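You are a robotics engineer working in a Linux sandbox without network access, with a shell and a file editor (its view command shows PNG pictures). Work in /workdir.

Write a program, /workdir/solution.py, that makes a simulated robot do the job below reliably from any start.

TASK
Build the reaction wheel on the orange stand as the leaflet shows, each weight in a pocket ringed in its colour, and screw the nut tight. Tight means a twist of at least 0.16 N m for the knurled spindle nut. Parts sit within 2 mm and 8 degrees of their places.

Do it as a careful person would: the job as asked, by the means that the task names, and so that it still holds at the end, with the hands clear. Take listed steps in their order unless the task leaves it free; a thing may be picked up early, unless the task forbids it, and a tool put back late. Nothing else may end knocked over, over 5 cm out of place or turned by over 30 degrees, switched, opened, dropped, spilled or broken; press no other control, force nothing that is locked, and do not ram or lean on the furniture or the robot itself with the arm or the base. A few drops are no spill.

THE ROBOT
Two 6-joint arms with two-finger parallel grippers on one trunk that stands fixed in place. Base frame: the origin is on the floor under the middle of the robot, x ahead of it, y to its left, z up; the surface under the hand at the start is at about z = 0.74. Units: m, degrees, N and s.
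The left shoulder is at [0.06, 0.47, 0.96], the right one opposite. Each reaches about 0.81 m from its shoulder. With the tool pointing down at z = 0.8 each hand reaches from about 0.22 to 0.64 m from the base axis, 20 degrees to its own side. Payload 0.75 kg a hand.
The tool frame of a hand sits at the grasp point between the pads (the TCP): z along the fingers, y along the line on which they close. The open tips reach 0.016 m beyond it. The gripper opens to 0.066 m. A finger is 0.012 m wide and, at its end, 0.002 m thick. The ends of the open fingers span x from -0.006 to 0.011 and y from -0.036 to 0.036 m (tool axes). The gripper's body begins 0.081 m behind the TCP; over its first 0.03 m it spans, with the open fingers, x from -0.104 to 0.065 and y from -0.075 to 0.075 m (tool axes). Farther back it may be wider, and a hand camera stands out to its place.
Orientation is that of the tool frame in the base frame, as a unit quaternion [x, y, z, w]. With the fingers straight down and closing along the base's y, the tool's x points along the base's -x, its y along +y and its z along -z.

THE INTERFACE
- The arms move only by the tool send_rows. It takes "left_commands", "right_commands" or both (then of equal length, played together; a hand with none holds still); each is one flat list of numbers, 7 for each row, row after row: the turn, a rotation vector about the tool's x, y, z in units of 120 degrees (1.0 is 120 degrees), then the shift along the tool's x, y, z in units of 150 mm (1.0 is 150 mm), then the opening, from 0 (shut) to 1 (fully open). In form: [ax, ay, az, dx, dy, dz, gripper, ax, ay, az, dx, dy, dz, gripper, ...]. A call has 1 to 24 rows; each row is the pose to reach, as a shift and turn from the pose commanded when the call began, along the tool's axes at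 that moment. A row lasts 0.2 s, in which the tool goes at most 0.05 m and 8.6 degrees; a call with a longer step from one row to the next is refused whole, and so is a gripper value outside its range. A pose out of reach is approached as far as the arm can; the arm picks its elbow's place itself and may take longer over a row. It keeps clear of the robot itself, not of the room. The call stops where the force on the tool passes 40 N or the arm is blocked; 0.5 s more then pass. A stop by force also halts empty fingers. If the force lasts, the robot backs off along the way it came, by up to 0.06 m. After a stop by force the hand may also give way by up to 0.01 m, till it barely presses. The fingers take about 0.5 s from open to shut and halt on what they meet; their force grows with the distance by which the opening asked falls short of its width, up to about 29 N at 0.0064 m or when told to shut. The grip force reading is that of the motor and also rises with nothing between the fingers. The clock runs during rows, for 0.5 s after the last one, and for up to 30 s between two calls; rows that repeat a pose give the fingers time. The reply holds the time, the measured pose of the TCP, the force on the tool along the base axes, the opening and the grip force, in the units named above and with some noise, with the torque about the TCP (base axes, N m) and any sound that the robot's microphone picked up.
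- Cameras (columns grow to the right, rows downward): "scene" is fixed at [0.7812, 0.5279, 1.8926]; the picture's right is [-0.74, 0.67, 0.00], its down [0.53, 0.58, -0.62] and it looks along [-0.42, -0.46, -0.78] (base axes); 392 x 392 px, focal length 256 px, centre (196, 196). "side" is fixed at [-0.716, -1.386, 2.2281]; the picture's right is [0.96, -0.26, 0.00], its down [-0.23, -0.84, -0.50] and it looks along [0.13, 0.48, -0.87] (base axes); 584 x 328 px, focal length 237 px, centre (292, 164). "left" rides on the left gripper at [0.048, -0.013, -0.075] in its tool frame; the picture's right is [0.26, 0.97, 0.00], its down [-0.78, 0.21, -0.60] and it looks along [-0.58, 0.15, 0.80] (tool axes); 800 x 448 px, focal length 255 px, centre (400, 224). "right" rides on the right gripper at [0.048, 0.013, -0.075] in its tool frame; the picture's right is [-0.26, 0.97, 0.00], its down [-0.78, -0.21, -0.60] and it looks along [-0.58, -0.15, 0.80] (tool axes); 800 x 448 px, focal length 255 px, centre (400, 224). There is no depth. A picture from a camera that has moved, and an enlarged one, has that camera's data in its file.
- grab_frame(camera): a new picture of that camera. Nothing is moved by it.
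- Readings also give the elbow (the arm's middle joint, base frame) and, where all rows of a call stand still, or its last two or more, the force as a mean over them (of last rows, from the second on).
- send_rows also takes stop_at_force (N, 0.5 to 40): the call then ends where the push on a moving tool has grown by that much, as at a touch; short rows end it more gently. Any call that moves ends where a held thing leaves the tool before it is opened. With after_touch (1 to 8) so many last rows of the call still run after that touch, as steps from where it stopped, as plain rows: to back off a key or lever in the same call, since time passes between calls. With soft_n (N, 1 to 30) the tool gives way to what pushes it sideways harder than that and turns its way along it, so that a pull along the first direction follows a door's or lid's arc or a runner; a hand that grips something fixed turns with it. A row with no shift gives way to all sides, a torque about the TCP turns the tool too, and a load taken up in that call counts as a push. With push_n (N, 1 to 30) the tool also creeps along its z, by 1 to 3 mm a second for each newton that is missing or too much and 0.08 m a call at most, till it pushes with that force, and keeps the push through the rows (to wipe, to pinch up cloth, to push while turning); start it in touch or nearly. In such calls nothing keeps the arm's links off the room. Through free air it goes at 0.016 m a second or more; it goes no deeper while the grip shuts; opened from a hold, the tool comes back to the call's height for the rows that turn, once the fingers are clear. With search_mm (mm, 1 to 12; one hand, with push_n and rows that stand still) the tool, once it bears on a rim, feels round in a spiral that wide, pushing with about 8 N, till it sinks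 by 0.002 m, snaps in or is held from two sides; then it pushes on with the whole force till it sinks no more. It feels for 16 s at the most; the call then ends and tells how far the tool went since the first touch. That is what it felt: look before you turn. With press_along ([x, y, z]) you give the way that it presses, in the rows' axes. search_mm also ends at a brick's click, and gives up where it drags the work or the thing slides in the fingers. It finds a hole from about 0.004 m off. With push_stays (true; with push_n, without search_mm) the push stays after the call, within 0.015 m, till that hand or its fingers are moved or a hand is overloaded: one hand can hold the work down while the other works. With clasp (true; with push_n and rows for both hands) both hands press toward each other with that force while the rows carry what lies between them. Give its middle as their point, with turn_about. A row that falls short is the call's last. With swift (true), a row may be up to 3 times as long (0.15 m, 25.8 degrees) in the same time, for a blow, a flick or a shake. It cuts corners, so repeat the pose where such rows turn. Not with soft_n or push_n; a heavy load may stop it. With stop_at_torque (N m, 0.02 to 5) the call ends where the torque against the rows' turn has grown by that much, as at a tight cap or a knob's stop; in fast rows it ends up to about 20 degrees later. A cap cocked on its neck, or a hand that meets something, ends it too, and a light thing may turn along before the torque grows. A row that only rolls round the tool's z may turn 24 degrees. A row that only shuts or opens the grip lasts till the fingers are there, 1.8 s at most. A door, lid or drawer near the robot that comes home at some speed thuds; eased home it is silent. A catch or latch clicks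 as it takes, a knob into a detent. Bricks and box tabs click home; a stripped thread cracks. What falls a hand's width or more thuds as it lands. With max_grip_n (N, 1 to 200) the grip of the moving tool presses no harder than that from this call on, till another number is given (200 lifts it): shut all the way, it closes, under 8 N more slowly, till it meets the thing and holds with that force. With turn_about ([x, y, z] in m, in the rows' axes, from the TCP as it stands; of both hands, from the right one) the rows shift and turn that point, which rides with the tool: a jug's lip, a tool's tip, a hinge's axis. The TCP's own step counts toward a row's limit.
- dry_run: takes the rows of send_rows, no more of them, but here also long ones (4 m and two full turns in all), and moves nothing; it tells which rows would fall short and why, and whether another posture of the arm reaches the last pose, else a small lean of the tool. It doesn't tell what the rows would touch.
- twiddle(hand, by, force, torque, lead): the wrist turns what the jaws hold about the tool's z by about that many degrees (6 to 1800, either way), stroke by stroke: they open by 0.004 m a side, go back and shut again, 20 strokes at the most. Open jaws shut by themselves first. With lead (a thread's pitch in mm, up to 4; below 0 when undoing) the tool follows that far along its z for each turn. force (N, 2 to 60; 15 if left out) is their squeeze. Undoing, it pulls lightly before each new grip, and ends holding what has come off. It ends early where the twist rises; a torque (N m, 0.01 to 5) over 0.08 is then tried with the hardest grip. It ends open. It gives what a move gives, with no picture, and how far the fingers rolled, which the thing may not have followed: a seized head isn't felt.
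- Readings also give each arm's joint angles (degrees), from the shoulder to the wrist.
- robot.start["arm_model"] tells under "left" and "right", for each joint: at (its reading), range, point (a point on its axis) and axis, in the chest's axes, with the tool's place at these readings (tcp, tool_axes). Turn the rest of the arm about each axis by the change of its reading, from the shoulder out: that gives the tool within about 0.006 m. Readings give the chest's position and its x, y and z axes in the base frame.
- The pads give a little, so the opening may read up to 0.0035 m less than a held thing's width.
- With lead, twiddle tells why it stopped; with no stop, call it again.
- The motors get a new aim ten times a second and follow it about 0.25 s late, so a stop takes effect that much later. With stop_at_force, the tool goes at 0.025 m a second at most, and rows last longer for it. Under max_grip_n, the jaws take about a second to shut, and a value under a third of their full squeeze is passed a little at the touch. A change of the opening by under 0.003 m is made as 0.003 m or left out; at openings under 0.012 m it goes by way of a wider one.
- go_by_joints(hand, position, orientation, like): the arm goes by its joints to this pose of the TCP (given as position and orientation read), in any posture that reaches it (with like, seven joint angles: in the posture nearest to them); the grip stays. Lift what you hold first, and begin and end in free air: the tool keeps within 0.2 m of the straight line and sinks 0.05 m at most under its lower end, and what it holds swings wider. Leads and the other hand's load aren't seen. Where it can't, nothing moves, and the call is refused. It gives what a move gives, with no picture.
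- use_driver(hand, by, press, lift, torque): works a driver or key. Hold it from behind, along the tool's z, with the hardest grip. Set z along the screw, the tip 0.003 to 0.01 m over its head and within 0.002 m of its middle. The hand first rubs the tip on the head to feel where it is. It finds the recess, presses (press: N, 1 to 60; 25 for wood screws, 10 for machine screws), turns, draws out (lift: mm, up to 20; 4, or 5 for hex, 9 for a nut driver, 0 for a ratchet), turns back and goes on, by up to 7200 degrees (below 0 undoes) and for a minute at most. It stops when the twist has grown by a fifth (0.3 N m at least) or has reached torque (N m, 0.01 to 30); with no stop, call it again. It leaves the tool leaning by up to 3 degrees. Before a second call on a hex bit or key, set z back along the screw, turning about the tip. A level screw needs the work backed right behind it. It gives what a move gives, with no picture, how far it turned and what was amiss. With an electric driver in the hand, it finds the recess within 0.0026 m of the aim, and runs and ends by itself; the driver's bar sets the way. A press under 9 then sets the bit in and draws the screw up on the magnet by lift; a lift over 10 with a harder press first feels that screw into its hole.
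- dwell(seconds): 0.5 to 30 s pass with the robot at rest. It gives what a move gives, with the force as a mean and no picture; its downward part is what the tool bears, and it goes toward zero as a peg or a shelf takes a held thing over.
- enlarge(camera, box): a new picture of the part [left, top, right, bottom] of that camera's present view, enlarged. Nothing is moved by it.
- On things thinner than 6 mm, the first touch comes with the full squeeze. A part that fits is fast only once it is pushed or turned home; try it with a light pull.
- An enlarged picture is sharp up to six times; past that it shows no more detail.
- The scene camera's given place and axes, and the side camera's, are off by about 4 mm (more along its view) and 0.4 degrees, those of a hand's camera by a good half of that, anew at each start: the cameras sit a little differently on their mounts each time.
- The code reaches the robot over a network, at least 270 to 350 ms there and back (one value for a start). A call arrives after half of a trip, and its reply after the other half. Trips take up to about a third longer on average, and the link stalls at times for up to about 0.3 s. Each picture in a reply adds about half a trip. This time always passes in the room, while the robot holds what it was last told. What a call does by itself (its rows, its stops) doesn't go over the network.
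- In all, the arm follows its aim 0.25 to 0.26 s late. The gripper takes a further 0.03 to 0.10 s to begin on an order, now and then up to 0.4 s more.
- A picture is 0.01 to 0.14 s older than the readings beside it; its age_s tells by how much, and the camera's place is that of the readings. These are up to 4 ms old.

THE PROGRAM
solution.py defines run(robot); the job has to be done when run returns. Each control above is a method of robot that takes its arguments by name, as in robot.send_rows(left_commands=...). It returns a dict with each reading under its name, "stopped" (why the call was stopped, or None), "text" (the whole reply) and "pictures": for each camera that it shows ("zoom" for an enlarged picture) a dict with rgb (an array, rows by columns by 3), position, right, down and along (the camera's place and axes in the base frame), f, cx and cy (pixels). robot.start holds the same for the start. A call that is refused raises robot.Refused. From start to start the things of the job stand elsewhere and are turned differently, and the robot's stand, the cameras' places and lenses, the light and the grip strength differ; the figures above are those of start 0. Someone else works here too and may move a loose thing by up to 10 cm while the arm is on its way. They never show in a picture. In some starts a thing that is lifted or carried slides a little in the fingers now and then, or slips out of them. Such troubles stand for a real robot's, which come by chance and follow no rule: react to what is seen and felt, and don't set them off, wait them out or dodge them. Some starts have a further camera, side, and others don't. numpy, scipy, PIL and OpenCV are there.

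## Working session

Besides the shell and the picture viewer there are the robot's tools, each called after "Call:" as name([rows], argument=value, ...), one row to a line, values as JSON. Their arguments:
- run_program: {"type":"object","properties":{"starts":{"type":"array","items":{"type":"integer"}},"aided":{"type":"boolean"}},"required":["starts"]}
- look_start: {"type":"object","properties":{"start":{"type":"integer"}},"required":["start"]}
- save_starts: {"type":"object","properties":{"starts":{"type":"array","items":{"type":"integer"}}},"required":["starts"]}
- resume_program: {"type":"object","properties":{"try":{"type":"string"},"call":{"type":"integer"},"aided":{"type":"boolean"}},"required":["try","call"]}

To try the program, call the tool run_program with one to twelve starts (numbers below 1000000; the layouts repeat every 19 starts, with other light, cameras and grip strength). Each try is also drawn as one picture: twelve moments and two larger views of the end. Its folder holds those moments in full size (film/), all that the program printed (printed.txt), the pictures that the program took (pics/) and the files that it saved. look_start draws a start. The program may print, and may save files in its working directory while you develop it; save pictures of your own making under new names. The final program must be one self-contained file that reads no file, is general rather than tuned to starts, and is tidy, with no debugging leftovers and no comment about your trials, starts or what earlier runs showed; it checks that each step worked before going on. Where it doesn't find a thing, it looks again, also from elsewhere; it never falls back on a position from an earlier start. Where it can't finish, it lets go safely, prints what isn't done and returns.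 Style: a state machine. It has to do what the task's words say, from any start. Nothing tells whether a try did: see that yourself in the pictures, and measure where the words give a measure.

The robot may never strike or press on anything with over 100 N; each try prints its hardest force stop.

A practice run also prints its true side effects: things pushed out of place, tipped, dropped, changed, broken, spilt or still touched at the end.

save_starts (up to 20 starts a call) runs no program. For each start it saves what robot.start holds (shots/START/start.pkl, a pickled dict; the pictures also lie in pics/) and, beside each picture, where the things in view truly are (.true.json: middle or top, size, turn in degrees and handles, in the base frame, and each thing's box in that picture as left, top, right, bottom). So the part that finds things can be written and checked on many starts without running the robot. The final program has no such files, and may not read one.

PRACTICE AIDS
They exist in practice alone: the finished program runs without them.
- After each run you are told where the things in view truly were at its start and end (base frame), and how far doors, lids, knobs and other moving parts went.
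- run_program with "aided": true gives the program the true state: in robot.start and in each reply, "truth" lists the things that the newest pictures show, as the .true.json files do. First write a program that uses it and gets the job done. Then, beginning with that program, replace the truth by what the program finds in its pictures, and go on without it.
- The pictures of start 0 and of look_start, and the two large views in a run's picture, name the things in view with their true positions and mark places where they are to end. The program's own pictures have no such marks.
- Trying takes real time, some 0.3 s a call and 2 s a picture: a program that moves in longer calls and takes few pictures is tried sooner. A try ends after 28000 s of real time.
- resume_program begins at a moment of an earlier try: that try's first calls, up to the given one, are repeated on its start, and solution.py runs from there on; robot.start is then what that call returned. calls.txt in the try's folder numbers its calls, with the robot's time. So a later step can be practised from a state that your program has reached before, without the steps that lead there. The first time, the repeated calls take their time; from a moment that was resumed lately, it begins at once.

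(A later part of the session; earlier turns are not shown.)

Call:
run_program(starts=[80,81,82,83,84,85,86,87,88,89,90,91])

```text
start 80: the program ran to its end; ended at 1273 s after 925 calls; force stops 1, the hardest at 40 N; side effects: none; picture: runs/051_start80/film.png
truly, at the start (base frame, m): spacer ring middle [0.334, 0.138, 0.745], turned -73.0 degrees; pocketed reaction wheel middle [0.536, 0.373, 0.751], turned -54.0 degrees; brass rim weight middle [0.402, -0.024, 0.75], turned -83.0 degrees; steel rim weight middle [0.507, -0.058, 0.75], turned -58.0 degrees; aluminium rim weight middle [0.496, -0.149, 0.75], turned -83.0 degrees; steel rim weight middle [0.394, 0.011, 0.75], turned -59.0 degrees; brass rim weight middle [0.366, -0.048, 0.75], turned -80.0 degrees; steel rim weight middle [0.553, -0.189, 0.75], turned -98.0 degrees; aluminium rim weight middle [0.583, 0.103, 0.75], turned -105.0 degrees; steel rim weight middle [0.455, -0.036, 0.75], turned -67.0 degrees; clamp disc middle [0.577, -0.059, 0.746], turned -85.0 degrees; knurled spindle nut middle [0.559, 0.26, 0.747], turned -112.0 degrees
truly, at the end (base frame, m): pocketed reaction wheel middle [0.492, 0.11, 0.805], turned -88.0 degrees; brass rim weight middle [0.491, 0.146, 0.807], turned -59.0 degrees; steel rim weight middle [0.519, 0.084, 0.807], turned -28.0 degrees; aluminium rim weight middle [0.529, 0.11, 0.807], turned -43.0 degrees; steel rim weight middle [0.465, 0.135, 0.807], turned -41.0 degrees; brass rim weight middle [0.493, 0.073, 0.807], turned -60.0 degrees; steel rim weight middle [0.517, 0.137, 0.807], turned -49.0 degrees; aluminium rim weight middle [0.455, 0.109, 0.807], turned -76.0 degrees; steel rim weight middle [0.467, 0.083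, 0.807], turned -59.0 degrees; clamp disc middle [0.492, 0.11, 0.823], turned -47.0 degrees; knurled spindle nut middle [0.492, 0.11, 0.838], turned 44.0 degrees
Setback: a move was stopped: stopped in row 1 (left hand): the force on the tool passed its limit at 40 N (the readings are from after the stop); the commanded pose is now the measured one.
The wheel is built and the nut is tight.

start 81: the program ran to its end; ended at 1260 s after 939 calls; force stops 0; side effects: none; picture: runs/051_start81/film.png
truly, at the start (base frame, m): spacer ring middle [0.402, 0.204, 0.745], turned -114.0 degrees; pocketed reaction wheel middle [0.433, 0.337, 0.751], turned -55.0 degrees; brass rim weight middle [0.539, -0.067, 0.75], turned -120.0 degrees; steel rim weight middle [0.551, -0.013, 0.75], turned -97.0 degrees; aluminium rim weight middle [0.445, -0.169, 0.75], turned -118.0 degrees; steel rim weight middle [0.391, 0.022, 0.75], turned -108.0 degrees; brass rim weight middle [0.329, -0.023, 0.75], turned -82.0 degrees; steel rim weight middle [0.382, -0.15, 0.75], turned -69.0 degrees; aluminium rim weight middle [0.591, 0.112, 0.75], turned -96.0 degrees; steel rim weight middle [0.504, -0.103, 0.75], turned -61.0 degrees; clamp disc middle [0.621, 0.016, 0.746], turned -90.0 degrees; knurled spindle nut middle [0.568, 0.284, 0.747], turned -93.0 degrees
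truly, at the end (base frame, m): pocketed reaction wheel middle [0.492, 0.11, 0.805], turned -94.0 degrees; brass rim weight middle [0.49, 0.073, 0.807], turned -97.0 degrees; steel rim weight middle [0.52, 0.134, 0.807], turned -65.0 degrees; aluminium rim weight middle [0.529, 0.107, 0.807], turned -69.0 degrees; steel rim weight middle [0.468, 0.137, 0.807], turned -94.0 degrees; brass rim weight middle [0.494, 0.146, 0.807], turned -49.0 degrees; steel rim weight middle [0.516, 0.081, 0.807], turned -34.0 degrees; aluminium rim weight middle [0.455, 0.112, 0.807], turned -67.0 degrees; steel rim weight middle [0.464, 0.085, 0.807], turned -37.0 degrees; clamp disc middle [0.492, 0.109, 0.823], turned -16.0 degrees; knurled spindle nut middle [0.492, 0.11, 0.838], turned 74.0 degrees
Setback: a part slipped out of the fingers.
The wheel is built and the nut is tight.

start 82: the program ran to its end; ended at 1004 s after 751 calls; force stops 0; side effects: none; picture: runs/051_start82/film.png
truly, at the start (base frame, m): spacer ring middle [0.354, 0.202, 0.745], turned -98.0 degrees; pocketed reaction wheel middle [0.581, 0.353, 0.751], turned -62.0 degrees; brass rim weight middle [0.482, -0.045, 0.75], turned -89.0 degrees; steel rim weight middle [0.399, 0.054, 0.75], turned -77.0 degrees; aluminium rim weight middle [0.509, -0.149, 0.75], turned -64.0 degrees; steel rim weight middle [0.386, -0.097, 0.75], turned -106.0 degrees; brass rim weight middle [0.414, -0.053, 0.75], turned -73.0 degrees; steel rim weight middle [0.441, -0.094, 0.75], turned -116.0 degrees; aluminium rim weight middle [0.473, 0.017, 0.75], turned -97.0 degrees; steel rim weight middle [0.434, 0.006, 0.75], turned -79.0 degrees; clamp disc middle [0.584, -0.1, 0.746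], turned -102.0 degrees; knurled spindle nut middle [0.572, 0.201, 0.747], turned -61.0 degrees
truly, at the end (base frame, m): pocketed reaction wheel middle [0.492, 0.11, 0.805], turned -92.0 degrees; brass rim weight middle [0.49, 0.073, 0.807], turned -103.0 degrees; steel rim weight middle [0.465, 0.085, 0.807], turned -74.0 degrees; aluminium rim weight middle [0.529, 0.109, 0.807], turned -25.0 degrees; steel rim weight middle [0.517, 0.083, 0.807], turned -88.0 degrees; brass rim weight middle [0.493, 0.147, 0.807], turned -53.0 degrees; steel rim weight middle [0.519, 0.135, 0.807], turned -85.0 degrees; aluminium rim weight middle [0.455, 0.111, 0.807], turned -135.0 degrees; steel rim weight middle [0.467, 0.137, 0.807], turned -70.0 degrees; clamp disc middle [0.493, 0.11, 0.823], turned -62.0 degrees; knurled spindle nut middle [0.492, 0.11, 0.838], turned 135.0 degrees
The wheel is built and the nut is tight.

start 83: the program ran to its end; ended at 1382 s after 969 calls; force stops 0; side effects: none; picture: runs/051_start83/film.png
truly, at the start (base frame, m): spacer ring middle [0.511, 0.235, 0.745], turned -71.0 degrees; pocketed reaction wheel middle [0.471, 0.339, 0.751], turned -76.0 degrees; brass rim weight middle [0.405, -0.003, 0.75], turned -119.0 degrees; steel rim weight middle [0.544, -0.043, 0.75], turned -98.0 degrees; aluminium rim weight middle [0.554, -0.169, 0.75], turned -105.0 degrees; steel rim weight middle [0.5, -0.103, 0.75], turned -89.0 degrees; brass rim weight middle [0.353, -0.061, 0.75], turned -60.0 degrees; steel rim weight middle [0.507, -0.194, 0.75], turned -100.0 degrees; aluminium rim weight middle [0.37, 0.09, 0.75], turned -61.0 degrees; steel rim weight middle [0.393, 0.055, 0.75], turned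 -90.0 degrees; clamp disc middle [0.607, -0.089, 0.746], turned -90.0 degrees; knurled spindle nut middle [0.606, 0.137, 0.747], turned -122.0 degrees
truly, at the end (base frame, m): pocketed reaction wheel middle [0.492, 0.11, 0.805], turned -93.0 degrees; brass rim weight middle [0.49, 0.073, 0.807], turned -105.0 degrees; steel rim weight middle [0.519, 0.135, 0.807], turned -65.0 degrees; aluminium rim weight middle [0.529, 0.109, 0.807], turned -62.0 degrees; steel rim weight middle [0.517, 0.083, 0.807], turned -59.0 degrees; brass rim weight middle [0.493, 0.147, 0.807], turned -36.0 degrees; steel rim weight middle [0.465, 0.085, 0.807], turned -65.0 degrees; aluminium rim weight middle [0.455, 0.112, 0.807], turned -57.0 degrees; steel rim weight middle [0.467, 0.137, 0.807], turned -81.0 degrees; clamp disc middle [0.492, 0.11, 0.823], turned -48.0 degrees; knurled spindle nut middle [0.492, 0.11, 0.838], turned 98.0 degrees
Setback: a part slipped out of the fingers.
Setback: a part slipped out of the fingers.
The wheel is built and the nut is tight.

start 84: the program ran to its end; ended at 1284 s after 907 calls; force stops 0; side effects: none; picture: runs/051_start84/film.png
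truly, at the start (base frame, m): spacer ring middle [0.364, 0.142, 0.745], turned -110.0 degrees; pocketed reaction wheel middle [0.45, 0.333, 0.751], turned -66.0 degrees; brass rim weight middle [0.586, 0.039, 0.75], turned -60.0 degrees; steel rim weight middle [0.486, -0.047, 0.75], turned -72.0 degrees; aluminium rim weight middle [0.476, -0.175, 0.75], turned -91.0 degrees; steel rim weight middle [0.362, 0.034, 0.75], turned -88.0 degrees; brass rim weight middle [0.577, 0.004, 0.75], turned -98.0 degrees; steel rim weight middle [0.492, -0.118, 0.75], turned -112.0 degrees; aluminium rim weight middle [0.436, -0.02, 0.75], turned -111.0 degrees; steel rim weight middle [0.347, -0.009, 0.75], turned -84.0 degrees; clamp disc middle [0.599, -0.084, 0.746], turned -55.0 degrees; knurled spindle nut middle [0.566, 0.214, 0.747], turned -106.0 degrees
truly, at the end (base frame, m): pocketed reaction wheel middle [0.492, 0.11, 0.805], turned -91.0 degrees; brass rim weight middle [0.492, 0.073, 0.807], turned -35.0 degrees; steel rim weight middle [0.518, 0.084, 0.807], turned -50.0 degrees; aluminium rim weight middle [0.529, 0.109, 0.807], turned -50.0 degrees; steel rim weight middle [0.466, 0.085, 0.807], turned -79.0 degrees; brass rim weight middle [0.493, 0.147, 0.807], turned -61.0 degrees; steel rim weight middle [0.518, 0.136, 0.807], turned -77.0 degrees; aluminium rim weight middle [0.456, 0.11, 0.807], turned -102.0 degrees; steel rim weight middle [0.466, 0.136, 0.807], turned -64.0 degrees; clamp disc middle [0.492, 0.11, 0.823], turned -16.0 degrees; knurled spindle nut middle [0.492, 0.11, 0.838], turned 72.0 degrees
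The wheel is built and the nut is tight.

start 85: the program ran to its end; ended at 1275 s after 929 calls; force stops 0; side effects: none; picture: runs/051_start85/film.png
truly, at the start (base frame, m): spacer ring middle [0.401, 0.195, 0.745], turned -58.0 degrees; pocketed reaction wheel middle [0.474, 0.362, 0.751], turned -54.0 degrees; brass rim weight middle [0.483, -0.047, 0.75], turned -104.0 degrees; steel rim weight middle [0.4, 0.04, 0.75], turned -96.0 degrees; aluminium rim weight middle [0.349, -0.05, 0.75], turned -86.0 degrees; steel rim weight middle [0.453, -0.112, 0.75], turned -104.0 degrees; brass rim weight middle [0.401, -0.095, 0.75], turned -119.0 degrees; steel rim weight middle [0.585, -0.148, 0.75], turned -116.0 degrees; aluminium rim weight middle [0.623, 0.067, 0.75], turned -117.0 degrees; steel rim weight middle [0.357, 0.023, 0.75], turned -112.0 degrees; clamp disc middle [0.602, -0.042, 0.746], turned -63.0 degrees; knurled spindle nut middle [0.676, 0.171, 0.747], turned -72.0 degrees
truly, at the end (base frame, m): pocketed reaction wheel middle [0.492, 0.11, 0.805], turned -89.0 degrees; brass rim weight middle [0.493, 0.073, 0.807], turned -115.0 degrees; steel rim weight middle [0.467, 0.083, 0.807], turned -90.0 degrees; aluminium rim weight middle [0.455, 0.109, 0.807], turned -69.0 degrees; steel rim weight middle [0.519, 0.085, 0.807], turned -76.0 degrees; brass rim weight middle [0.491, 0.147, 0.807], turned -95.0 degrees; steel rim weight middle [0.517, 0.137, 0.807], turned -70.0 degrees; aluminium rim weight middle [0.529, 0.111, 0.807], turned -137.0 degrees; steel rim weight middle [0.465, 0.135, 0.807], turned -96.0 degrees; clamp disc middle [0.492, 0.11, 0.823], turned -17.0 degrees; knurled spindle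 nut middle [0.492, 0.11, 0.838], turned 72.0 degrees
Setback: the brass weight could not be taken.
The wheel is built and the nut is tight.

start 86: the program ran to its end; ended at 1238 s after 887 calls; force stops 0; side effects: none; picture: runs/051_start86/film.png
truly, at the start (base frame, m): spacer ring middle [0.55, 0.251, 0.745], turned -118.0 degrees; pocketed reaction wheel middle [0.568, 0.368, 0.751], turned -86.0 degrees; brass rim weight middle [0.402, 0.042, 0.75], turned -88.0 degrees; steel rim weight middle [0.37, 0.019, 0.75], turned -64.0 degrees; aluminium rim weight middle [0.413, -0.169, 0.75], turned -116.0 degrees; steel rim weight middle [0.427, -0.095, 0.75], turned -111.0 degrees; brass rim weight middle [0.378, -0.092, 0.75], turned -109.0 degrees; steel rim weight middle [0.491, -0.108, 0.75], turned -65.0 degrees; aluminium rim weight middle [0.444, -0.024, 0.75], turned -109.0 degrees; steel rim weight middle [0.533, 0.01, 0.75], turned -111.0 degrees; clamp disc middle [0.593, -0.115, 0.746], turned -113.0 degrees; knurled spindle nut middle [0.606, 0.136, 0.747], turned -117.0 degrees
truly, at the end (base frame, m): pocketed reaction wheel middle [0.492, 0.11, 0.805], turned -89.0 degrees; brass rim weight middle [0.491, 0.146, 0.807], turned -70.0 degrees; steel rim weight middle [0.466, 0.135, 0.807], turned -46.0 degrees; aluminium rim weight middle [0.529, 0.11, 0.807], turned -71.0 degrees; steel rim weight middle [0.467, 0.083, 0.807], turned -100.0 degrees; brass rim weight middle [0.493, 0.073, 0.807], turned -93.0 degrees; steel rim weight middle [0.519, 0.084, 0.807], turned -32.0 degrees; aluminium rim weight middle [0.455, 0.109, 0.807], turned -99.0 degrees; steel rim weight middle [0.518, 0.136, 0.807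], turned -80.0 degrees; clamp disc middle [0.492, 0.11, 0.823], turned -72.0 degrees; knurled spindle nut middle [0.492, 0.11, 0.838], turned 104.0 degrees
The wheel is built and the nut is tight.

start 87: the program ran to its end; ended at 1233 s after 896 calls; force stops 0; side effects: none; picture: runs/051_start87/film.png
truly, at the start (base frame, m): spacer ring middle [0.348, 0.186, 0.745], turned -71.0 degrees; pocketed reaction wheel middle [0.384, 0.327, 0.751], turned -53.0 degrees; brass rim weight middle [0.627, 0.078, 0.75], turned -95.0 degrees; aluminium rim weight middle [0.437, -0.182, 0.75], turned -87.0 degrees; steel rim weight middle [0.411, -0.128, 0.75], turned -58.0 degrees; brass rim weight middle [0.348, -0.106, 0.75], turned -98.0 degrees; steel rim weight middle [0.495, -0.146, 0.75], turned -82.0 degrees; aluminium rim weight middle [0.389, 0.065, 0.75], turned -86.0 degrees; steel rim weight middle [0.318, -0.013, 0.75], turned -70.0 degrees; clamp disc middle [0.605, -0.105, 0.746], turned -74.0 degrees; knurled spindle nut middle [0.519, 0.301, 0.747], turned -69.0 degrees
truly, at the end (base frame, m): pocketed reaction wheel middle [0.492, 0.11, 0.805], turned -91.0 degrees; brass rim weight middle [0.492, 0.147, 0.807], turned -46.0 degrees; steel rim weight middle [0.518, 0.136, 0.807], turned -57.0 degrees; aluminium rim weight middle [0.529, 0.109, 0.807], turned -22.0 degrees; steel rim weight middle [0.518, 0.083, 0.807], turned -24.0 degrees; brass rim weight middle [0.491, 0.073, 0.807], turned -78.0 degrees; steel rim weight middle [0.465, 0.084, 0.807], turned -54.0 degrees; aluminium rim weight middle [0.455, 0.11, 0.807], turned -80.0 degrees; steel rim weight middle [0.466, 0.136, 0.807], turned -48.0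 degrees; clamp disc middle [0.492, 0.11, 0.823], turned -39.0 degrees; knurled spindle nut middle [0.492, 0.11, 0.838], turned 105.0 degrees
Setback: the red weight could not be taken.
The wheel is built and the nut is tight.

start 88: the program ran to its end; ended at 1207 s after 879 calls; force stops 0; side effects: none; picture: runs/051_start88/film.png
truly, at the start (base frame, m): spacer ring middle [0.36, 0.221, 0.745], turned -64.0 degrees; pocketed reaction wheel middle [0.457, 0.357, 0.751], turned -55.0 degrees; brass rim weight middle [0.414, 0.046, 0.75], turned -64.0 degrees; steel rim weight middle [0.36, 0.022, 0.75], turned -102.0 degrees; aluminium rim weight middle [0.448, -0.114, 0.75], turned -76.0 degrees; steel rim weight middle [0.406, -0.022, 0.75], turned -95.0 degrees; brass rim weight middle [0.413, -0.134, 0.75], turned -113.0 degrees; steel rim weight middle [0.614, -0.016, 0.75], turned -88.0 degrees; aluminium rim weight middle [0.548, -0.011, 0.75], turned -106.0 degrees; steel rim weight middle [0.438, -0.013, 0.75], turned -96.0 degrees; clamp disc middle [0.576, -0.109, 0.746], turned -87.0 degrees; knurled spindle nut middle [0.518, 0.254, 0.747], turned -101.0 degrees
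truly, at the end (base frame, m): pocketed reaction wheel middle [0.492, 0.11, 0.805], turned -91.0 degrees; brass rim weight middle [0.492, 0.147, 0.807], turned -71.0 degrees; steel rim weight middle [0.466, 0.136, 0.807], turned -84.0 degrees; aluminium rim weight middle [0.455, 0.11, 0.807], turned -54.0 degrees; steel rim weight middle [0.466, 0.084, 0.807], turned -84.0 degrees; brass rim weight middle [0.491, 0.073, 0.807], turned -83.0 degrees; steel rim weight middle [0.518, 0.136, 0.807], turned -53.0 degrees; aluminium rim weight middle [0.528, 0.11, 0.807], turned -77.0 degrees; steel rim weight middle [0.517, 0.083, 0.807], turned -85.0 degrees; clamp disc middle [0.492, 0.11, 0.823], turned -41.0 degrees; knurled spindle nut middle [0.492, 0.11, 0.838], turned 71.0 degrees
The wheel is built and the nut is tight.

start 89: the program ran to its end; ended at 1337 s after 936 calls; force stops 0; side effects: none; picture: runs/051_start89/film.png
truly, at the start (base frame, m): spacer ring middle [0.392, 0.191, 0.745], turned -82.0 degrees; pocketed reaction wheel middle [0.427, 0.346, 0.751], turned -23.0 degrees; brass rim weight middle [0.574, 0.018, 0.75], turned -110.0 degrees; steel rim weight middle [0.385, 0.108, 0.75], turned -128.0 degrees; aluminium rim weight middle [0.338, -0.044, 0.75], turned -86.0 degrees; steel rim weight middle [0.511, -0.076, 0.75], turned -67.0 degrees; brass rim weight middle [0.459, -0.093, 0.75], turned -121.0 degrees; steel rim weight middle [0.552, -0.024, 0.75], turned -94.0 degrees; aluminium rim weight middle [0.475, -0.003, 0.75], turned -88.0 degrees; steel rim weight middle [0.391, 0.033, 0.75], turned -89.0 degrees; clamp disc middle [0.583, -0.103, 0.746], turned -83.0 degrees; leaflet middle [0.769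, 0.178, 0.873], turned -83.0 degrees
truly, at the end (base frame, m): pocketed reaction wheel middle [0.492, 0.11, 0.805], turned -91.0 degrees; brass rim weight middle [0.492, 0.073, 0.807], turned -83.0 degrees; steel rim weight middle [0.467, 0.137, 0.807], turned -121.0 degrees; aluminium rim weight middle [0.455, 0.111, 0.807], turned -72.0 degrees; steel rim weight middle [0.518, 0.083, 0.807], turned -35.0 degrees; brass rim weight middle [0.493, 0.147, 0.807], turned -88.0 degrees; steel rim weight middle [0.519, 0.135, 0.807], turned -59.0 degrees; aluminium rim weight middle [0.529, 0.109, 0.807], turned -122.0 degrees; steel rim weight middle [0.465, 0.085, 0.807], turned -84.0 degrees; clamp disc middle [0.492, 0.11, 0.823], turned -37.0 degrees; knurled spindle nut middle [0.492, 0.11, 0.838], turned 126.0 degrees
The wheel is built and the nut is tight.

start 90: the program ran to its end; ended at 1224 s after 842 calls; force stops 0; side effects: none; picture: runs/051_start90/film.png
truly, at the start (base frame, m): spacer ring middle [0.375, 0.116, 0.745], turned -67.0 degrees; pocketed reaction wheel middle [0.498, 0.334, 0.751], turned -21.0 degrees; brass rim weight middle [0.396, -0.073, 0.75], turned -118.0 degrees; steel rim weight middle [0.423, -0.007, 0.75], turned -61.0 degrees; aluminium rim weight middle [0.371, -0.141, 0.75], turned -103.0 degrees; steel rim weight middle [0.536, -0.107, 0.75], turned -111.0 degrees; brass rim weight middle [0.418, -0.109, 0.75], turned -72.0 degrees; steel rim weight middle [0.405, -0.164, 0.75], turned -65.0 degrees; aluminium rim weight middle [0.605, 0.093, 0.75], turned -83.0 degrees; steel rim weight middle [0.465, -0.061, 0.75], turned -79.0 degrees; clamp disc middle [0.609, -0.031, 0.746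], turned -94.0 degrees; knurled spindle nut middle [0.589, 0.196, 0.747], turned -101.0 degrees
truly, at the end (base frame, m): pocketed reaction wheel middle [0.492, 0.11, 0.805], turned -91.0 degrees; brass rim weight middle [0.492, 0.147, 0.807], turned -94.0 degrees; steel rim weight middle [0.466, 0.136, 0.807], turned -49.0 degrees; aluminium rim weight middle [0.529, 0.109, 0.807], turned -70.0 degrees; steel rim weight middle [0.518, 0.135, 0.807], turned -73.0 degrees; brass rim weight middle [0.491, 0.073, 0.807], turned -56.0 degrees; steel rim weight middle [0.518, 0.083, 0.807], turned -28.0 degrees; aluminium rim weight middle [0.455, 0.11, 0.807], turned -52.0 degrees; steel rim weight middle [0.466, 0.084, 0.807], turned -94.0 degrees; clamp disc middle [0.491, 0.11, 0.823], turned -40.0 degrees; knurled spindle nut middle [0.492, 0.11, 0.838], turned 71.0 degrees
Setback: a part slipped out of the fingers.
Setback: the clamp disc did not go in.
Setback: the clamp disc did not go in.
Setback: the nut did not take the thread.
Setback: the nut has turned in the fingers.
The wheel is built and the nut is tight.

start 91: the program ran to its end; ended at 1309 s after 944 calls; force stops 0; side effects: none; picture: runs/051_start91/film.png
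truly, at the start (base frame, m): spacer ring middle [0.366, 0.127, 0.745], turned -79.0 degrees; pocketed reaction wheel middle [0.539, 0.349, 0.751], turned -61.0 degrees; brass rim weight middle [0.398, -0.005, 0.75], turned -118.0 degrees; steel rim weight middle [0.393, 0.057, 0.75], turned -97.0 degrees; aluminium rim weight middle [0.333, -0.149, 0.75], turned -103.0 degrees; steel rim weight middle [0.603, -0.017, 0.75], turned -68.0 degrees; brass rim weight middle [0.568, 0.025, 0.75], turned -110.0 degrees; steel rim weight middle [0.484, -0.143, 0.75], turned -117.0 degrees; aluminium rim weight middle [0.506, -0.02, 0.75], turned -106.0 degrees; steel rim weight middle [0.446, -0.061, 0.75], turned -97.0 degrees; clamp disc middle [0.593, -0.093, 0.746], turned -71.0 degrees; knurled spindle nut middle [0.541, 0.245, 0.747], turned -100.0 degrees
truly, at the end (base frame, m): pocketed reaction wheel middle [0.492, 0.11, 0.805], turned -90.0 degrees; brass rim weight middle [0.492, 0.147, 0.807], turned -98.0 degrees; steel rim weight middle [0.466, 0.136, 0.807], turned -85.0 degrees; aluminium rim weight middle [0.455, 0.11, 0.807], turned -68.0 degrees; steel rim weight middle [0.518, 0.136, 0.807], turned -32.0 degrees; brass rim weight middle [0.493, 0.073, 0.807], turned -87.0 degrees; steel rim weight middle [0.519, 0.084, 0.807], turned -119.0 degrees; aluminium rim weight middle [0.529, 0.11, 0.807], turned -76.0 degrees; steel rim weight middle [0.466, 0.084, 0.807], turned -89.0 degrees; clamp disc middle [0.492, 0.11, 0.823], turned -36.0 degrees; knurled spindle nut middle [0.492, 0.11, 0.838], turned 72.0 degrees
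Setback: the steel weight could not be taken.
The wheel is built and the nut is tight.
```

View /workdir/runs/051_start80/film.png

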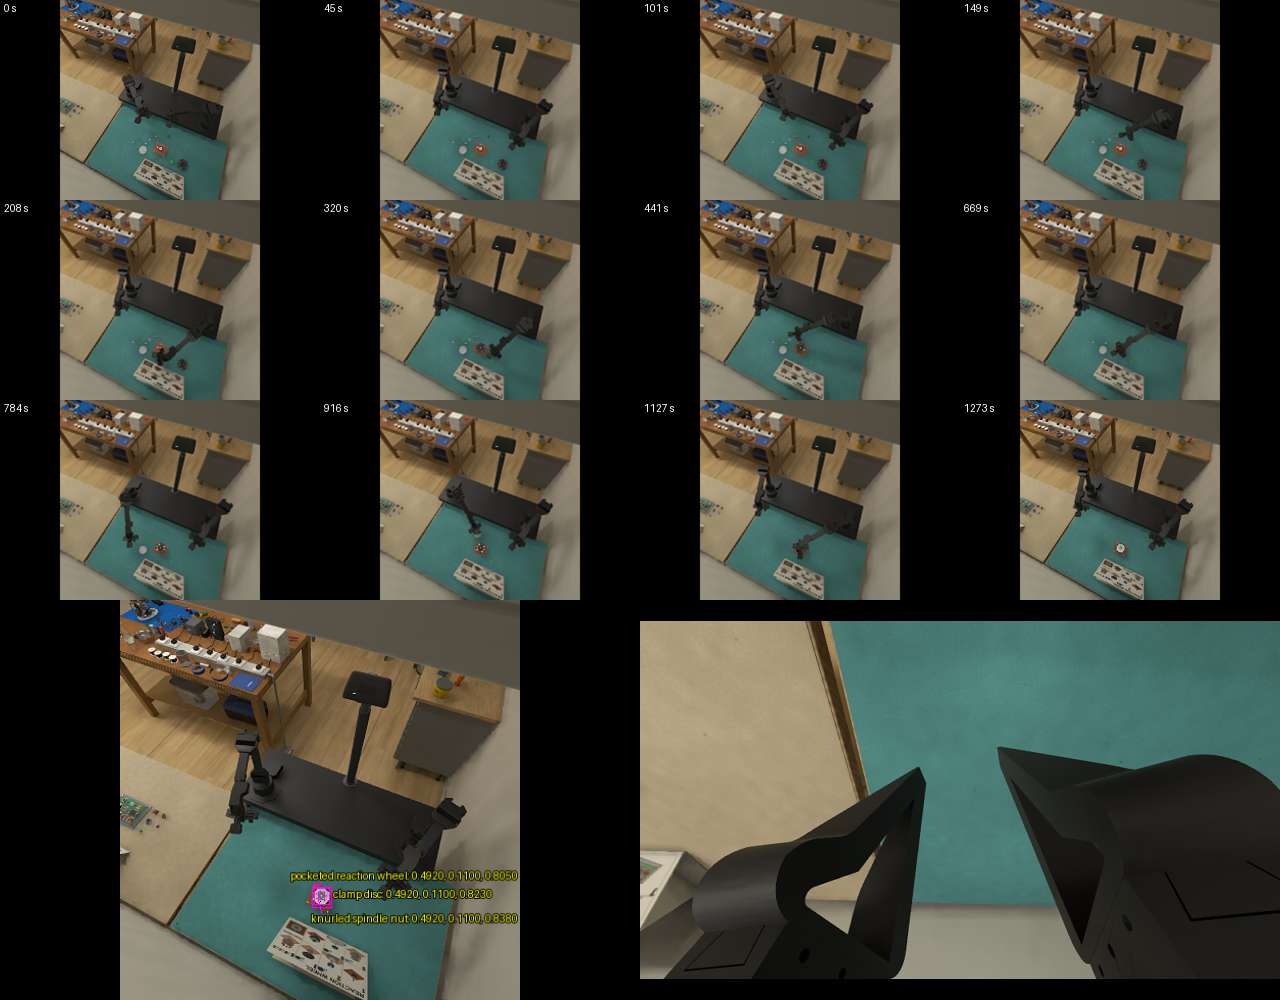

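```bash
cd /workdir; ls runs/051_start80 runs/051_start80/film; grep -n -i "stop" runs/051_start80/calls.txt | cut -c1-300; head -5 runs/051_start80/calls.txt | cut -c1-300; tail -30 runs/051_start80/calls.txt | cut -c1-200; ls runs/051_start80/pics | wc -l;  ls runs/051_start80/pics | tail -5
```

```text
runs/051_start80:
calls.txt
film
film.png
pics
printed.txt
solution.py

runs/051_start80/film:
00_0s.png
01_45s.png
02_101s.png
03_149s.png
04_208s.png
05_320s.png
06_441s.png
07_669s.png
08_784s.png
09_916s.png
10_1127s.png
11_1273s.png
1 2.9 s send_rows
2 5.7 s send_rows
3 6.0 s enlarge
4 6.6 s enlarge
5 9.6 s send_rows
896 1232.0 s send_rows
897 1233.3 s send_rows
898 1235.2 s send_rows
899 1237.0 s send_rows
900 1238.7 s send_rows
901 1240.9 s send_rows
902 1241.3 s enlarge
903 1242.6 s send_rows
904 1243.7 s send_rows
905 1244.7 s send_rows
906 1245.8 s send_rows
907 1246.9 s send_rows
908 1247.9 s send_rows
909 1249.1 s send_rows
910 1250.1 s send_rows
911 1251.2 s send_rows
912 1252.3 s send_rows
913 1253.3 s send_rows
914 1254.4 s send_rows
915 1256.2 s send_rows
916 1257.3 s send_rows
917 1258.4 s send_rows
918 1259.4 s send_rows
919 1260.5 s send_rows
920 1263.6 s send_rows
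921 1265.7 s send_rows
922 1267.5 s send_rows
923 1267.9 s enlarge
924 1271.4 s send_rows
925 1272.7 s send_rows
308
941_zoom.png
961_zoom.json
961_zoom.png
983_zoom.json
983_zoom.png
```

```bash
cd /workdir && cp solution.py tmp/final_051.py && python3 build.py dev "job.setbacks>20" && cat src/z_dev.py
```

```text
2008 lines


import pickle, time, traceback
np.set_printoptions(precision=1, suppress=True, linewidth=200)
class Dev:
    def __init__(s):
        s.out=open('log.txt','w');s.fits=[];s.job=None;s.t0=time.time();s.calls=0;s.npic=0;s.truth=None;s.snaps={}
    def p(s,*a):print(*a,file=s.out,flush=True)
    def run(s,r):
        s.calls=FROM
        for name in ('send_rows','grab_frame','enlarge'):
            def wrapped(*a,_f=getattr(r,name),_n=name,**k):
                s.calls+=1;out=_f(*a,**k)
                if _n!='send_rows':s.npic+=1;s.truth=out.get('truth')
                extra=[l for l in out['text'].split('\n') if not l.startswith(('right','left','chest','time','stops so far')) and _n=='send_rows']
                if out['stopped'] or len(extra)>0:s.p('  !!',s.calls,out['stopped'],extra)
                return out
            setattr(r,name,wrapped)
        if RESUME is not None:
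            a,b=r.grab_frame(camera='left'),r.grab_frame(camera='right');A=pickle.loads(RESUME)[1]['arms'];r.start=dict({**A['left']['reading'],**A['right']['reading']},pictures={**a['pictures'],**b['pictures']})
        s.job=job=Job(r)
        sb=job.setback
        def setback(reason,state):s.p('SETBACK',s.calls,reason);return sb(reason,state)
        job.setback=setback
        try:job.run()
        except StopIteration:pass
        except Exception:s.p(traceback.format_exc());print(traceback.format_exc()[-900:])
        pickle.dump(s.fits,open('fits.pkl','wb'));pickle.dump(s.snaps,open('snaps.pkl','wb'))
        print('real %.0f s, cpu %.0f s, %d calls, %d pictures'%(time.time()-s.t0,time.process_time(),s.calls,s.npic))
    def pack(s,job):
        def kd(k):return k.name if k else None
        def part(p):return (p.kind.name,p.pose.copy())
        b=job.bench
        d=dict(arms={k:{n:copy.deepcopy(getattr(a,n)) for n in ('reading','given_mount','mount','balance','errors','lag','command','opening')}|dict(holding=kd(a.holding)) for k,a in job.arms.items()},
               active=job.active.side,stand=b.stand,bare=np.packbits(b.bare),mounted=[part(p) for p in b.mounted],loose=[part(p) for p in b.loose],
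               empty=list(job.empty_pockets),held=job.active.held,plan=job.plan and (job.plan.arm.side,part(job.plan.part),job.plan.held,job.plan.spot))
        for a in d['arms'].values():a['reading']={k:v for k,v in a['reading'].items() if k.startswith(('left','right'))}
        return d
    def begin(s,job,state):
        if RESUME is None:return state
        name,d=pickle.loads(RESUME);K={k.name:k for k in KINDS};part=lambda t:Part(K[t[0]],t[1])
        for k,a in d['arms'].items():
            for n,v in a.items():setattr(job.arms[k],n,K.get(v) if n=='holding' else v)
        job.active=job.arms[d['active']];b=job.bench=Bench(d['stand']);b.bare=np.unpackbits(d['bare'])[:b.bare.size].reshape(b.bare.shape)>0
        b.clutter=1.8*CELL*cv2.distanceTransform((~b.bare).astype(np.uint8),cv2.DIST_L2,3)
        b.mounted=[part(t) for t in d['mounted']];b.loose=[part(t) for t in d['loose']];job.empty_pockets=d['empty'];job.active.held=d['held']
        job.wheel=b.mounted[1] if len(b.mounted)>1 else None;job.planner=Planner(b,job.left,job.right)
        if d['plan']:
            pp=part(d['plan'][1]);pp=next((q for q in b.loose if norm(q.place-pp.place)<1e-3),pp);job.plan=Plan(0,job.arms[d['plan'][0]],pp,*d['plan'][2:])
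        return State[name]
    def state(s,job,state):
        s.p('==',state.name,'call',s.calls,'t%.0f'%job.left.reading['time'] if 'time' in job.left.reading else '')
        if job.bench:s.snaps[s.calls]=(state.name,s.pack(job))
        if STOP(job,state):raise StopIteration
    def world(s):
        return pose([0.49203,0.11,TABLE])@inv(s.job.bench.stand) if s.job.bench else np.eye(4)
    def step(s,sv,target,sink,gain,sweep):
        a=sv.arm;d=(sv.place-target)/MM
        R=turn(-Z*a.joints[0]);d=R@d;m=-R[:2,:2]@sv.miss(target)/MM
        s.p('    %d m %5.1f %5.1f z %5.1f (%5.1f) lvl %5.1f load %4.1f sink %4.1f g %.1f sw %.1f'%(s.calls,m[0],m[1],(sv.place[2]-TABLE)/MM,d[2],(sv.level-TABLE)/MM,sv.load,(sink or 0)/MM,gain,sweep/MM),'trim',sv.trim/DEG*10,'rot',R@turn_of(a.pose[:3,:3]@sv.axes.T)/DEG)
    def keep(s,tag,view,kind,seen):
        s.fits.append(dict(tag=tag,call=s.calls,npic=s.npic,f=view.f,middle=view.middle,camera=view.camera,tool=view.tool,free=np.packbits(view.free>0),shape=kind.shape.__name__,kind=kind.name,pose=seen.pose,quality=seen.quality,balance=s.job.active.balance,truth=s.truth,world=s.world()))
    def scan(s,view):s.keep('scan',view,STAND,Fit(np.eye(4),0,0,0,0))
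    def show(s,tag,view,kind,seen,expected=None):
        s.keep(tag,view,kind,seen)
        if expected is not None:s.p('  #%d'%(len(s.fits)-1),tag,kind.name,'q %.2f seen %.2f'%(seen.quality,seen.seen),'off',(seen.pose[:3,3]-expected[:3,3])/MM,turn_of(seen.pose[:3,:3]@expected[:3,:3].T)/DEG)
    def held(s,a,view,kind,seen):
        s.keep('held',view,kind,seen);h=inv(view.tool)@seen.pose
        s.p('  #%d'%(len(s.fits)-1),'held',kind.name,'q %.2f seen %.2f'%(seen.quality,seen.seen),'foot',h[:3,3]/MM,'change',(h[:3,3]-a.held[:3,3])/MM,turn_of(h[:3,:3]@a.held[:3,:3].T)/DEG,'gap',a.read('finger_gap'),a.read('grip_force'))
    def calibrated(s,a,stand):
        r=np.array([step_between(stand,a.pose_at(j)@seen) for j,seen,w in a.sightings]).reshape(-1,6)
        s.p('  cal',a.side,len(r),'q',np.array([f['quality']*100 for f in s.fits[-8:]]),a.errors[:9]/DEG,a.errors[9:12]/MM,'hand',a.errors[12:15]/DEG,a.errors[15:]/MM,'mount',(a.mount-a.given_mount)[:3,3]/MM,'rms %.2f deg %.2f mm'%(r[:,:3].std()/DEG,r[:,3:].std()/MM),None if stand is None else stand[:3,3]/MM)
    def bench(s,job):
        s.p('  bench',[(p.kind.name[:5],*(apply(s.world(),p.place)[:2]/MM).round().astype(int).tolist()) for p in job.bench.loose])
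    def plan(s,p):
        T=p.part.pose@inv(p.held)
        s.p('  plan',p.arm.side,p.part.kind.name,apply(s.world(),p.part.place)/MM,'cost %.1f lean %.0f'%(p.cost,math.acos(min(1,-T[2,2]))/DEG),'joints',p.arm.joints_for(T)/DEG,None if p.spot is None else apply(s.world()@p.spot,p.held[:3,3])/MM)
    def roll(s,a):s.p('    %d roll %.1f lag %.2f'%(s.calls,a.joints[5]/DEG,(a.command-a.joints)[5]/DEG),'tq',a.read('wrist_torque').tolist(),'foot',(apply(a.pose,s.job.servo.point)-s.job.bench.on_spindle(0))/MM,'F',a.read('ft_force'),a.read('finger_gap'),a.read('grip_force'))
    def nut(s,job):
        if s.truth is not None:s.p('  nut',[(t['yaw'],t['foot_top_z']) for t in job.robot.grab_frame(camera='left')['truth'] if 'nut' in t['name']])
    def lost(s,job):s.p('  lost at',apply(s.world(),job.active.pose[:3,3])/MM,job.active.read('finger_gap'),[(t['name'][:9],t.get('middle'),t['size']) for t in job.robot.grab_frame(camera='scene').get('truth',[]) if job.plan and job.plan.part.kind.name.split()[-1] in t['name']])
dev=Dev()
```

Call:
run_program(starts=[80,90,85,87,91], aided=true)

```text
start 80: the program ran to its end; ended at 1149 s after 826 calls; force stops 0; side effects: none; picture: runs/052_start80/film.png
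truly, at the start (base frame, m): spacer ring middle [0.334, 0.138, 0.745], turned -73.0 degrees; pocketed reaction wheel middle [0.536, 0.373, 0.751], turned -54.0 degrees; brass rim weight middle [0.402, -0.024, 0.75], turned -83.0 degrees; steel rim weight middle [0.507, -0.058, 0.75], turned -58.0 degrees; aluminium rim weight middle [0.496, -0.149, 0.75], turned -83.0 degrees; steel rim weight middle [0.394, 0.011, 0.75], turned -59.0 degrees; brass rim weight middle [0.366, -0.048, 0.75], turned -80.0 degrees; steel rim weight middle [0.553, -0.189, 0.75], turned -98.0 degrees; aluminium rim weight middle [0.583, 0.103, 0.75], turned -105.0 degrees; steel rim weight middle [0.455, -0.036, 0.75], turned -67.0 degrees; clamp disc middle [0.577, -0.059, 0.746], turned -85.0 degrees; knurled spindle nut middle [0.559, 0.26, 0.747], turned -112.0 degrees
truly, at the end (base frame, m): pocketed reaction wheel middle [0.492, 0.11, 0.805], turned -86.0 degrees; brass rim weight middle [0.489, 0.147, 0.807], turned -61.0 degrees; steel rim weight middle [0.52, 0.086, 0.807], turned -28.0 degrees; aluminium rim weight middle [0.529, 0.112, 0.807], turned -42.0 degrees; steel rim weight middle [0.464, 0.134, 0.807], turned -44.0 degrees; brass rim weight middle [0.495, 0.073, 0.807], turned -61.0 degrees; steel rim weight middle [0.516, 0.137, 0.807], turned -48.0 degrees; aluminium rim weight middle [0.455, 0.107, 0.807], turned -73.0 degrees; steel rim weight middle [0.468, 0.082, 0.807], turned -59.0 degrees; clamp disc middle [0.492, 0.11, 0.823], turned -46.0 degrees; knurled spindle nut middle [0.492, 0.11, 0.838], turned 39.0 degrees
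The wheel is built and the nut is tight.
real 748 s, cpu 44 s, 826 calls, 146 pictures

start 90: the program ran to its end; ended at 1208 s after 866 calls; force stops 0; side effects: none; picture: runs/052_start90/film.png
truly, at the start (base frame, m): spacer ring middle [0.375, 0.116, 0.745], turned -67.0 degrees; pocketed reaction wheel middle [0.498, 0.334, 0.751], turned -21.0 degrees; brass rim weight middle [0.396, -0.073, 0.75], turned -118.0 degrees; steel rim weight middle [0.423, -0.007, 0.75], turned -61.0 degrees; aluminium rim weight middle [0.371, -0.141, 0.75], turned -103.0 degrees; steel rim weight middle [0.536, -0.107, 0.75], turned -111.0 degrees; brass rim weight middle [0.418, -0.109, 0.75], turned -72.0 degrees; steel rim weight middle [0.405, -0.164, 0.75], turned -65.0 degrees; aluminium rim weight middle [0.605, 0.093, 0.75], turned -83.0 degrees; steel rim weight middle [0.465, -0.061, 0.75], turned -79.0 degrees; clamp disc middle [0.609, -0.031, 0.746], turned -94.0 degrees; knurled spindle nut middle [0.589, 0.196, 0.747], turned -101.0 degrees
truly, at the end (base frame, m): pocketed reaction wheel middle [0.492, 0.11, 0.805], turned -94.0 degrees; brass rim weight middle [0.494, 0.147, 0.807], turned -97.0 degrees; steel rim weight middle [0.468, 0.137, 0.807], turned -51.0 degrees; aluminium rim weight middle [0.529, 0.107, 0.807], turned -66.0 degrees; steel rim weight middle [0.52, 0.134, 0.807], turned -73.0 degrees; brass rim weight middle [0.489, 0.073, 0.807], turned -59.0 degrees; steel rim weight middle [0.517, 0.082, 0.807], turned -28.0 degrees; aluminium rim weight middle [0.455, 0.113, 0.807], turned -59.0 degrees; steel rim weight middle [0.465, 0.086, 0.807], turned -106.0 degrees; clamp disc middle [0.492, 0.11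, 0.823], turned -39.0 degrees; knurled spindle nut middle [0.492, 0.11, 0.838], turned 74.0 degrees
The wheel is built and the nut is tight.
real 770 s, cpu 46 s, 866 calls, 152 pictures

start 85: the program ran to its end; ended at 1200 s after 881 calls; force stops 0; side effects: none; picture: runs/052_start85/film.png
truly, at the start (base frame, m): spacer ring middle [0.401, 0.195, 0.745], turned -58.0 degrees; pocketed reaction wheel middle [0.474, 0.362, 0.751], turned -54.0 degrees; brass rim weight middle [0.483, -0.047, 0.75], turned -104.0 degrees; steel rim weight middle [0.4, 0.04, 0.75], turned -96.0 degrees; aluminium rim weight middle [0.349, -0.05, 0.75], turned -86.0 degrees; steel rim weight middle [0.453, -0.112, 0.75], turned -104.0 degrees; brass rim weight middle [0.401, -0.095, 0.75], turned -119.0 degrees; steel rim weight middle [0.585, -0.148, 0.75], turned -116.0 degrees; aluminium rim weight middle [0.623, 0.067, 0.75], turned -117.0 degrees; steel rim weight middle [0.357, 0.023, 0.75], turned -112.0 degrees; clamp disc middle [0.602, -0.042, 0.746], turned -63.0 degrees; knurled spindle nut middle [0.676, 0.171, 0.747], turned -72.0 degrees
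truly, at the end (base frame, m): pocketed reaction wheel middle [0.492, 0.11, 0.805], turned -86.0 degrees; brass rim weight middle [0.495, 0.073, 0.807], turned -116.0 degrees; steel rim weight middle [0.468, 0.082, 0.807], turned -85.0 degrees; aluminium rim weight middle [0.455, 0.107, 0.807], turned -64.0 degrees; steel rim weight middle [0.52, 0.085, 0.807], turned -74.0 degrees; brass rim weight middle [0.49, 0.146, 0.807], turned -91.0 degrees; steel rim weight middle [0.516, 0.138, 0.807], turned -70.0 degrees; aluminium rim weight middle [0.529, 0.112, 0.807], turned -93.0 degrees; steel rim weight middle [0.464, 0.134, 0.807], turned -88.0 degrees; clamp disc middle [0.492, 0.11, 0.823], turned -17.0 degrees; knurled spindle nut middle [0.492, 0.11, 0.838], turned 118.0 degrees
The wheel is built and the nut is tight.
real 776 s, cpu 40 s, 881 calls, 148 pictures

start 87: the program ran to its end; ended at 1441 s after 1045 calls; force stops 0; side effects: none; picture: runs/052_start87/film.png
truly, at the start (base frame, m): spacer ring middle [0.348, 0.186, 0.745], turned -71.0 degrees; pocketed reaction wheel middle [0.384, 0.327, 0.751], turned -53.0 degrees; brass rim weight middle [0.627, 0.078, 0.75], turned -95.0 degrees; aluminium rim weight middle [0.437, -0.182, 0.75], turned -87.0 degrees; steel rim weight middle [0.411, -0.128, 0.75], turned -58.0 degrees; brass rim weight middle [0.348, -0.106, 0.75], turned -98.0 degrees; steel rim weight middle [0.495, -0.146, 0.75], turned -82.0 degrees; aluminium rim weight middle [0.389, 0.065, 0.75], turned -86.0 degrees; steel rim weight middle [0.318, -0.013, 0.75], turned -70.0 degrees; clamp disc middle [0.605, -0.105, 0.746], turned -74.0 degrees; knurled spindle nut middle [0.519, 0.301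, 0.747], turned -69.0 degrees
truly, at the end (base frame, m): pocketed reaction wheel middle [0.492, 0.11, 0.805], turned -92.0 degrees; brass rim weight middle [0.494, 0.146, 0.807], turned 21.0 degrees; steel rim weight middle [0.52, 0.135, 0.807], turned -58.0 degrees; aluminium rim weight middle [0.529, 0.108, 0.807], turned -41.0 degrees; steel rim weight middle [0.518, 0.082, 0.807], turned -23.0 degrees; brass rim weight middle [0.491, 0.073, 0.807], turned -79.0 degrees; steel rim weight middle [0.465, 0.084, 0.807], turned -55.0 degrees; aluminium rim weight middle [0.455, 0.111, 0.807], turned -79.0 degrees; steel rim weight middle [0.467, 0.136, 0.807], turned -49.0 degrees; clamp disc middle [0.493, 0.11, 0.823], turned -35.0 degrees; knurled spindle nut middle [0.492, 0.11, 0.838], turned 98.0 degrees
Setback: a part slipped out of the fingers.
Setback: a part slipped out of the fingers.
Setback: the steel weight did not go in.
The wheel is built and the nut is tight.
real 971 s, cpu 81 s, 1045 calls, 201 pictures

start 91: the program ran to its end; ended at 1257 s after 896 calls; force stops 0; side effects: none; picture: runs/052_start91/film.png
truly, at the start (base frame, m): spacer ring middle [0.366, 0.127, 0.745], turned -79.0 degrees; pocketed reaction wheel middle [0.539, 0.349, 0.751], turned -61.0 degrees; brass rim weight middle [0.398, -0.005, 0.75], turned -118.0 degrees; steel rim weight middle [0.393, 0.057, 0.75], turned -97.0 degrees; aluminium rim weight middle [0.333, -0.149, 0.75], turned -103.0 degrees; steel rim weight middle [0.603, -0.017, 0.75], turned -68.0 degrees; brass rim weight middle [0.568, 0.025, 0.75], turned -110.0 degrees; steel rim weight middle [0.484, -0.143, 0.75], turned -117.0 degrees; aluminium rim weight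 middle [0.506, -0.02, 0.75], turned -106.0 degrees; steel rim weight middle [0.446, -0.061, 0.75], turned -97.0 degrees; clamp disc middle [0.593, -0.093, 0.746], turned -71.0 degrees; knurled spindle nut middle [0.541, 0.245, 0.747], turned -100.0 degrees
truly, at the end (base frame, m): pocketed reaction wheel middle [0.492, 0.11, 0.805], turned -92.0 degrees; brass rim weight middle [0.493, 0.147, 0.807], turned -102.0 degrees; steel rim weight middle [0.467, 0.137, 0.807], turned -87.0 degrees; aluminium rim weight middle [0.455, 0.111, 0.807], turned -70.0 degrees; steel rim weight middle [0.519, 0.135, 0.807], turned -31.0 degrees; brass rim weight middle [0.491, 0.073, 0.807], turned -86.0 degrees; steel rim weight middle [0.517, 0.083, 0.807], turned -85.0 degrees; aluminium rim weight middle [0.529, 0.109, 0.807], turned -78.0 degrees; steel rim weight middle [0.465, 0.085, 0.807], turned -87.0 degrees; clamp disc middle [0.492, 0.11, 0.823], turned -37.0 degrees; knurled spindle nut middle [0.492, 0.11, 0.838], turned 61.0 degrees
Setback: the red weight could not be taken.
The wheel is built and the nut is tight.
real 808 s, cpu 48 s, 896 calls, 158 pictures
```

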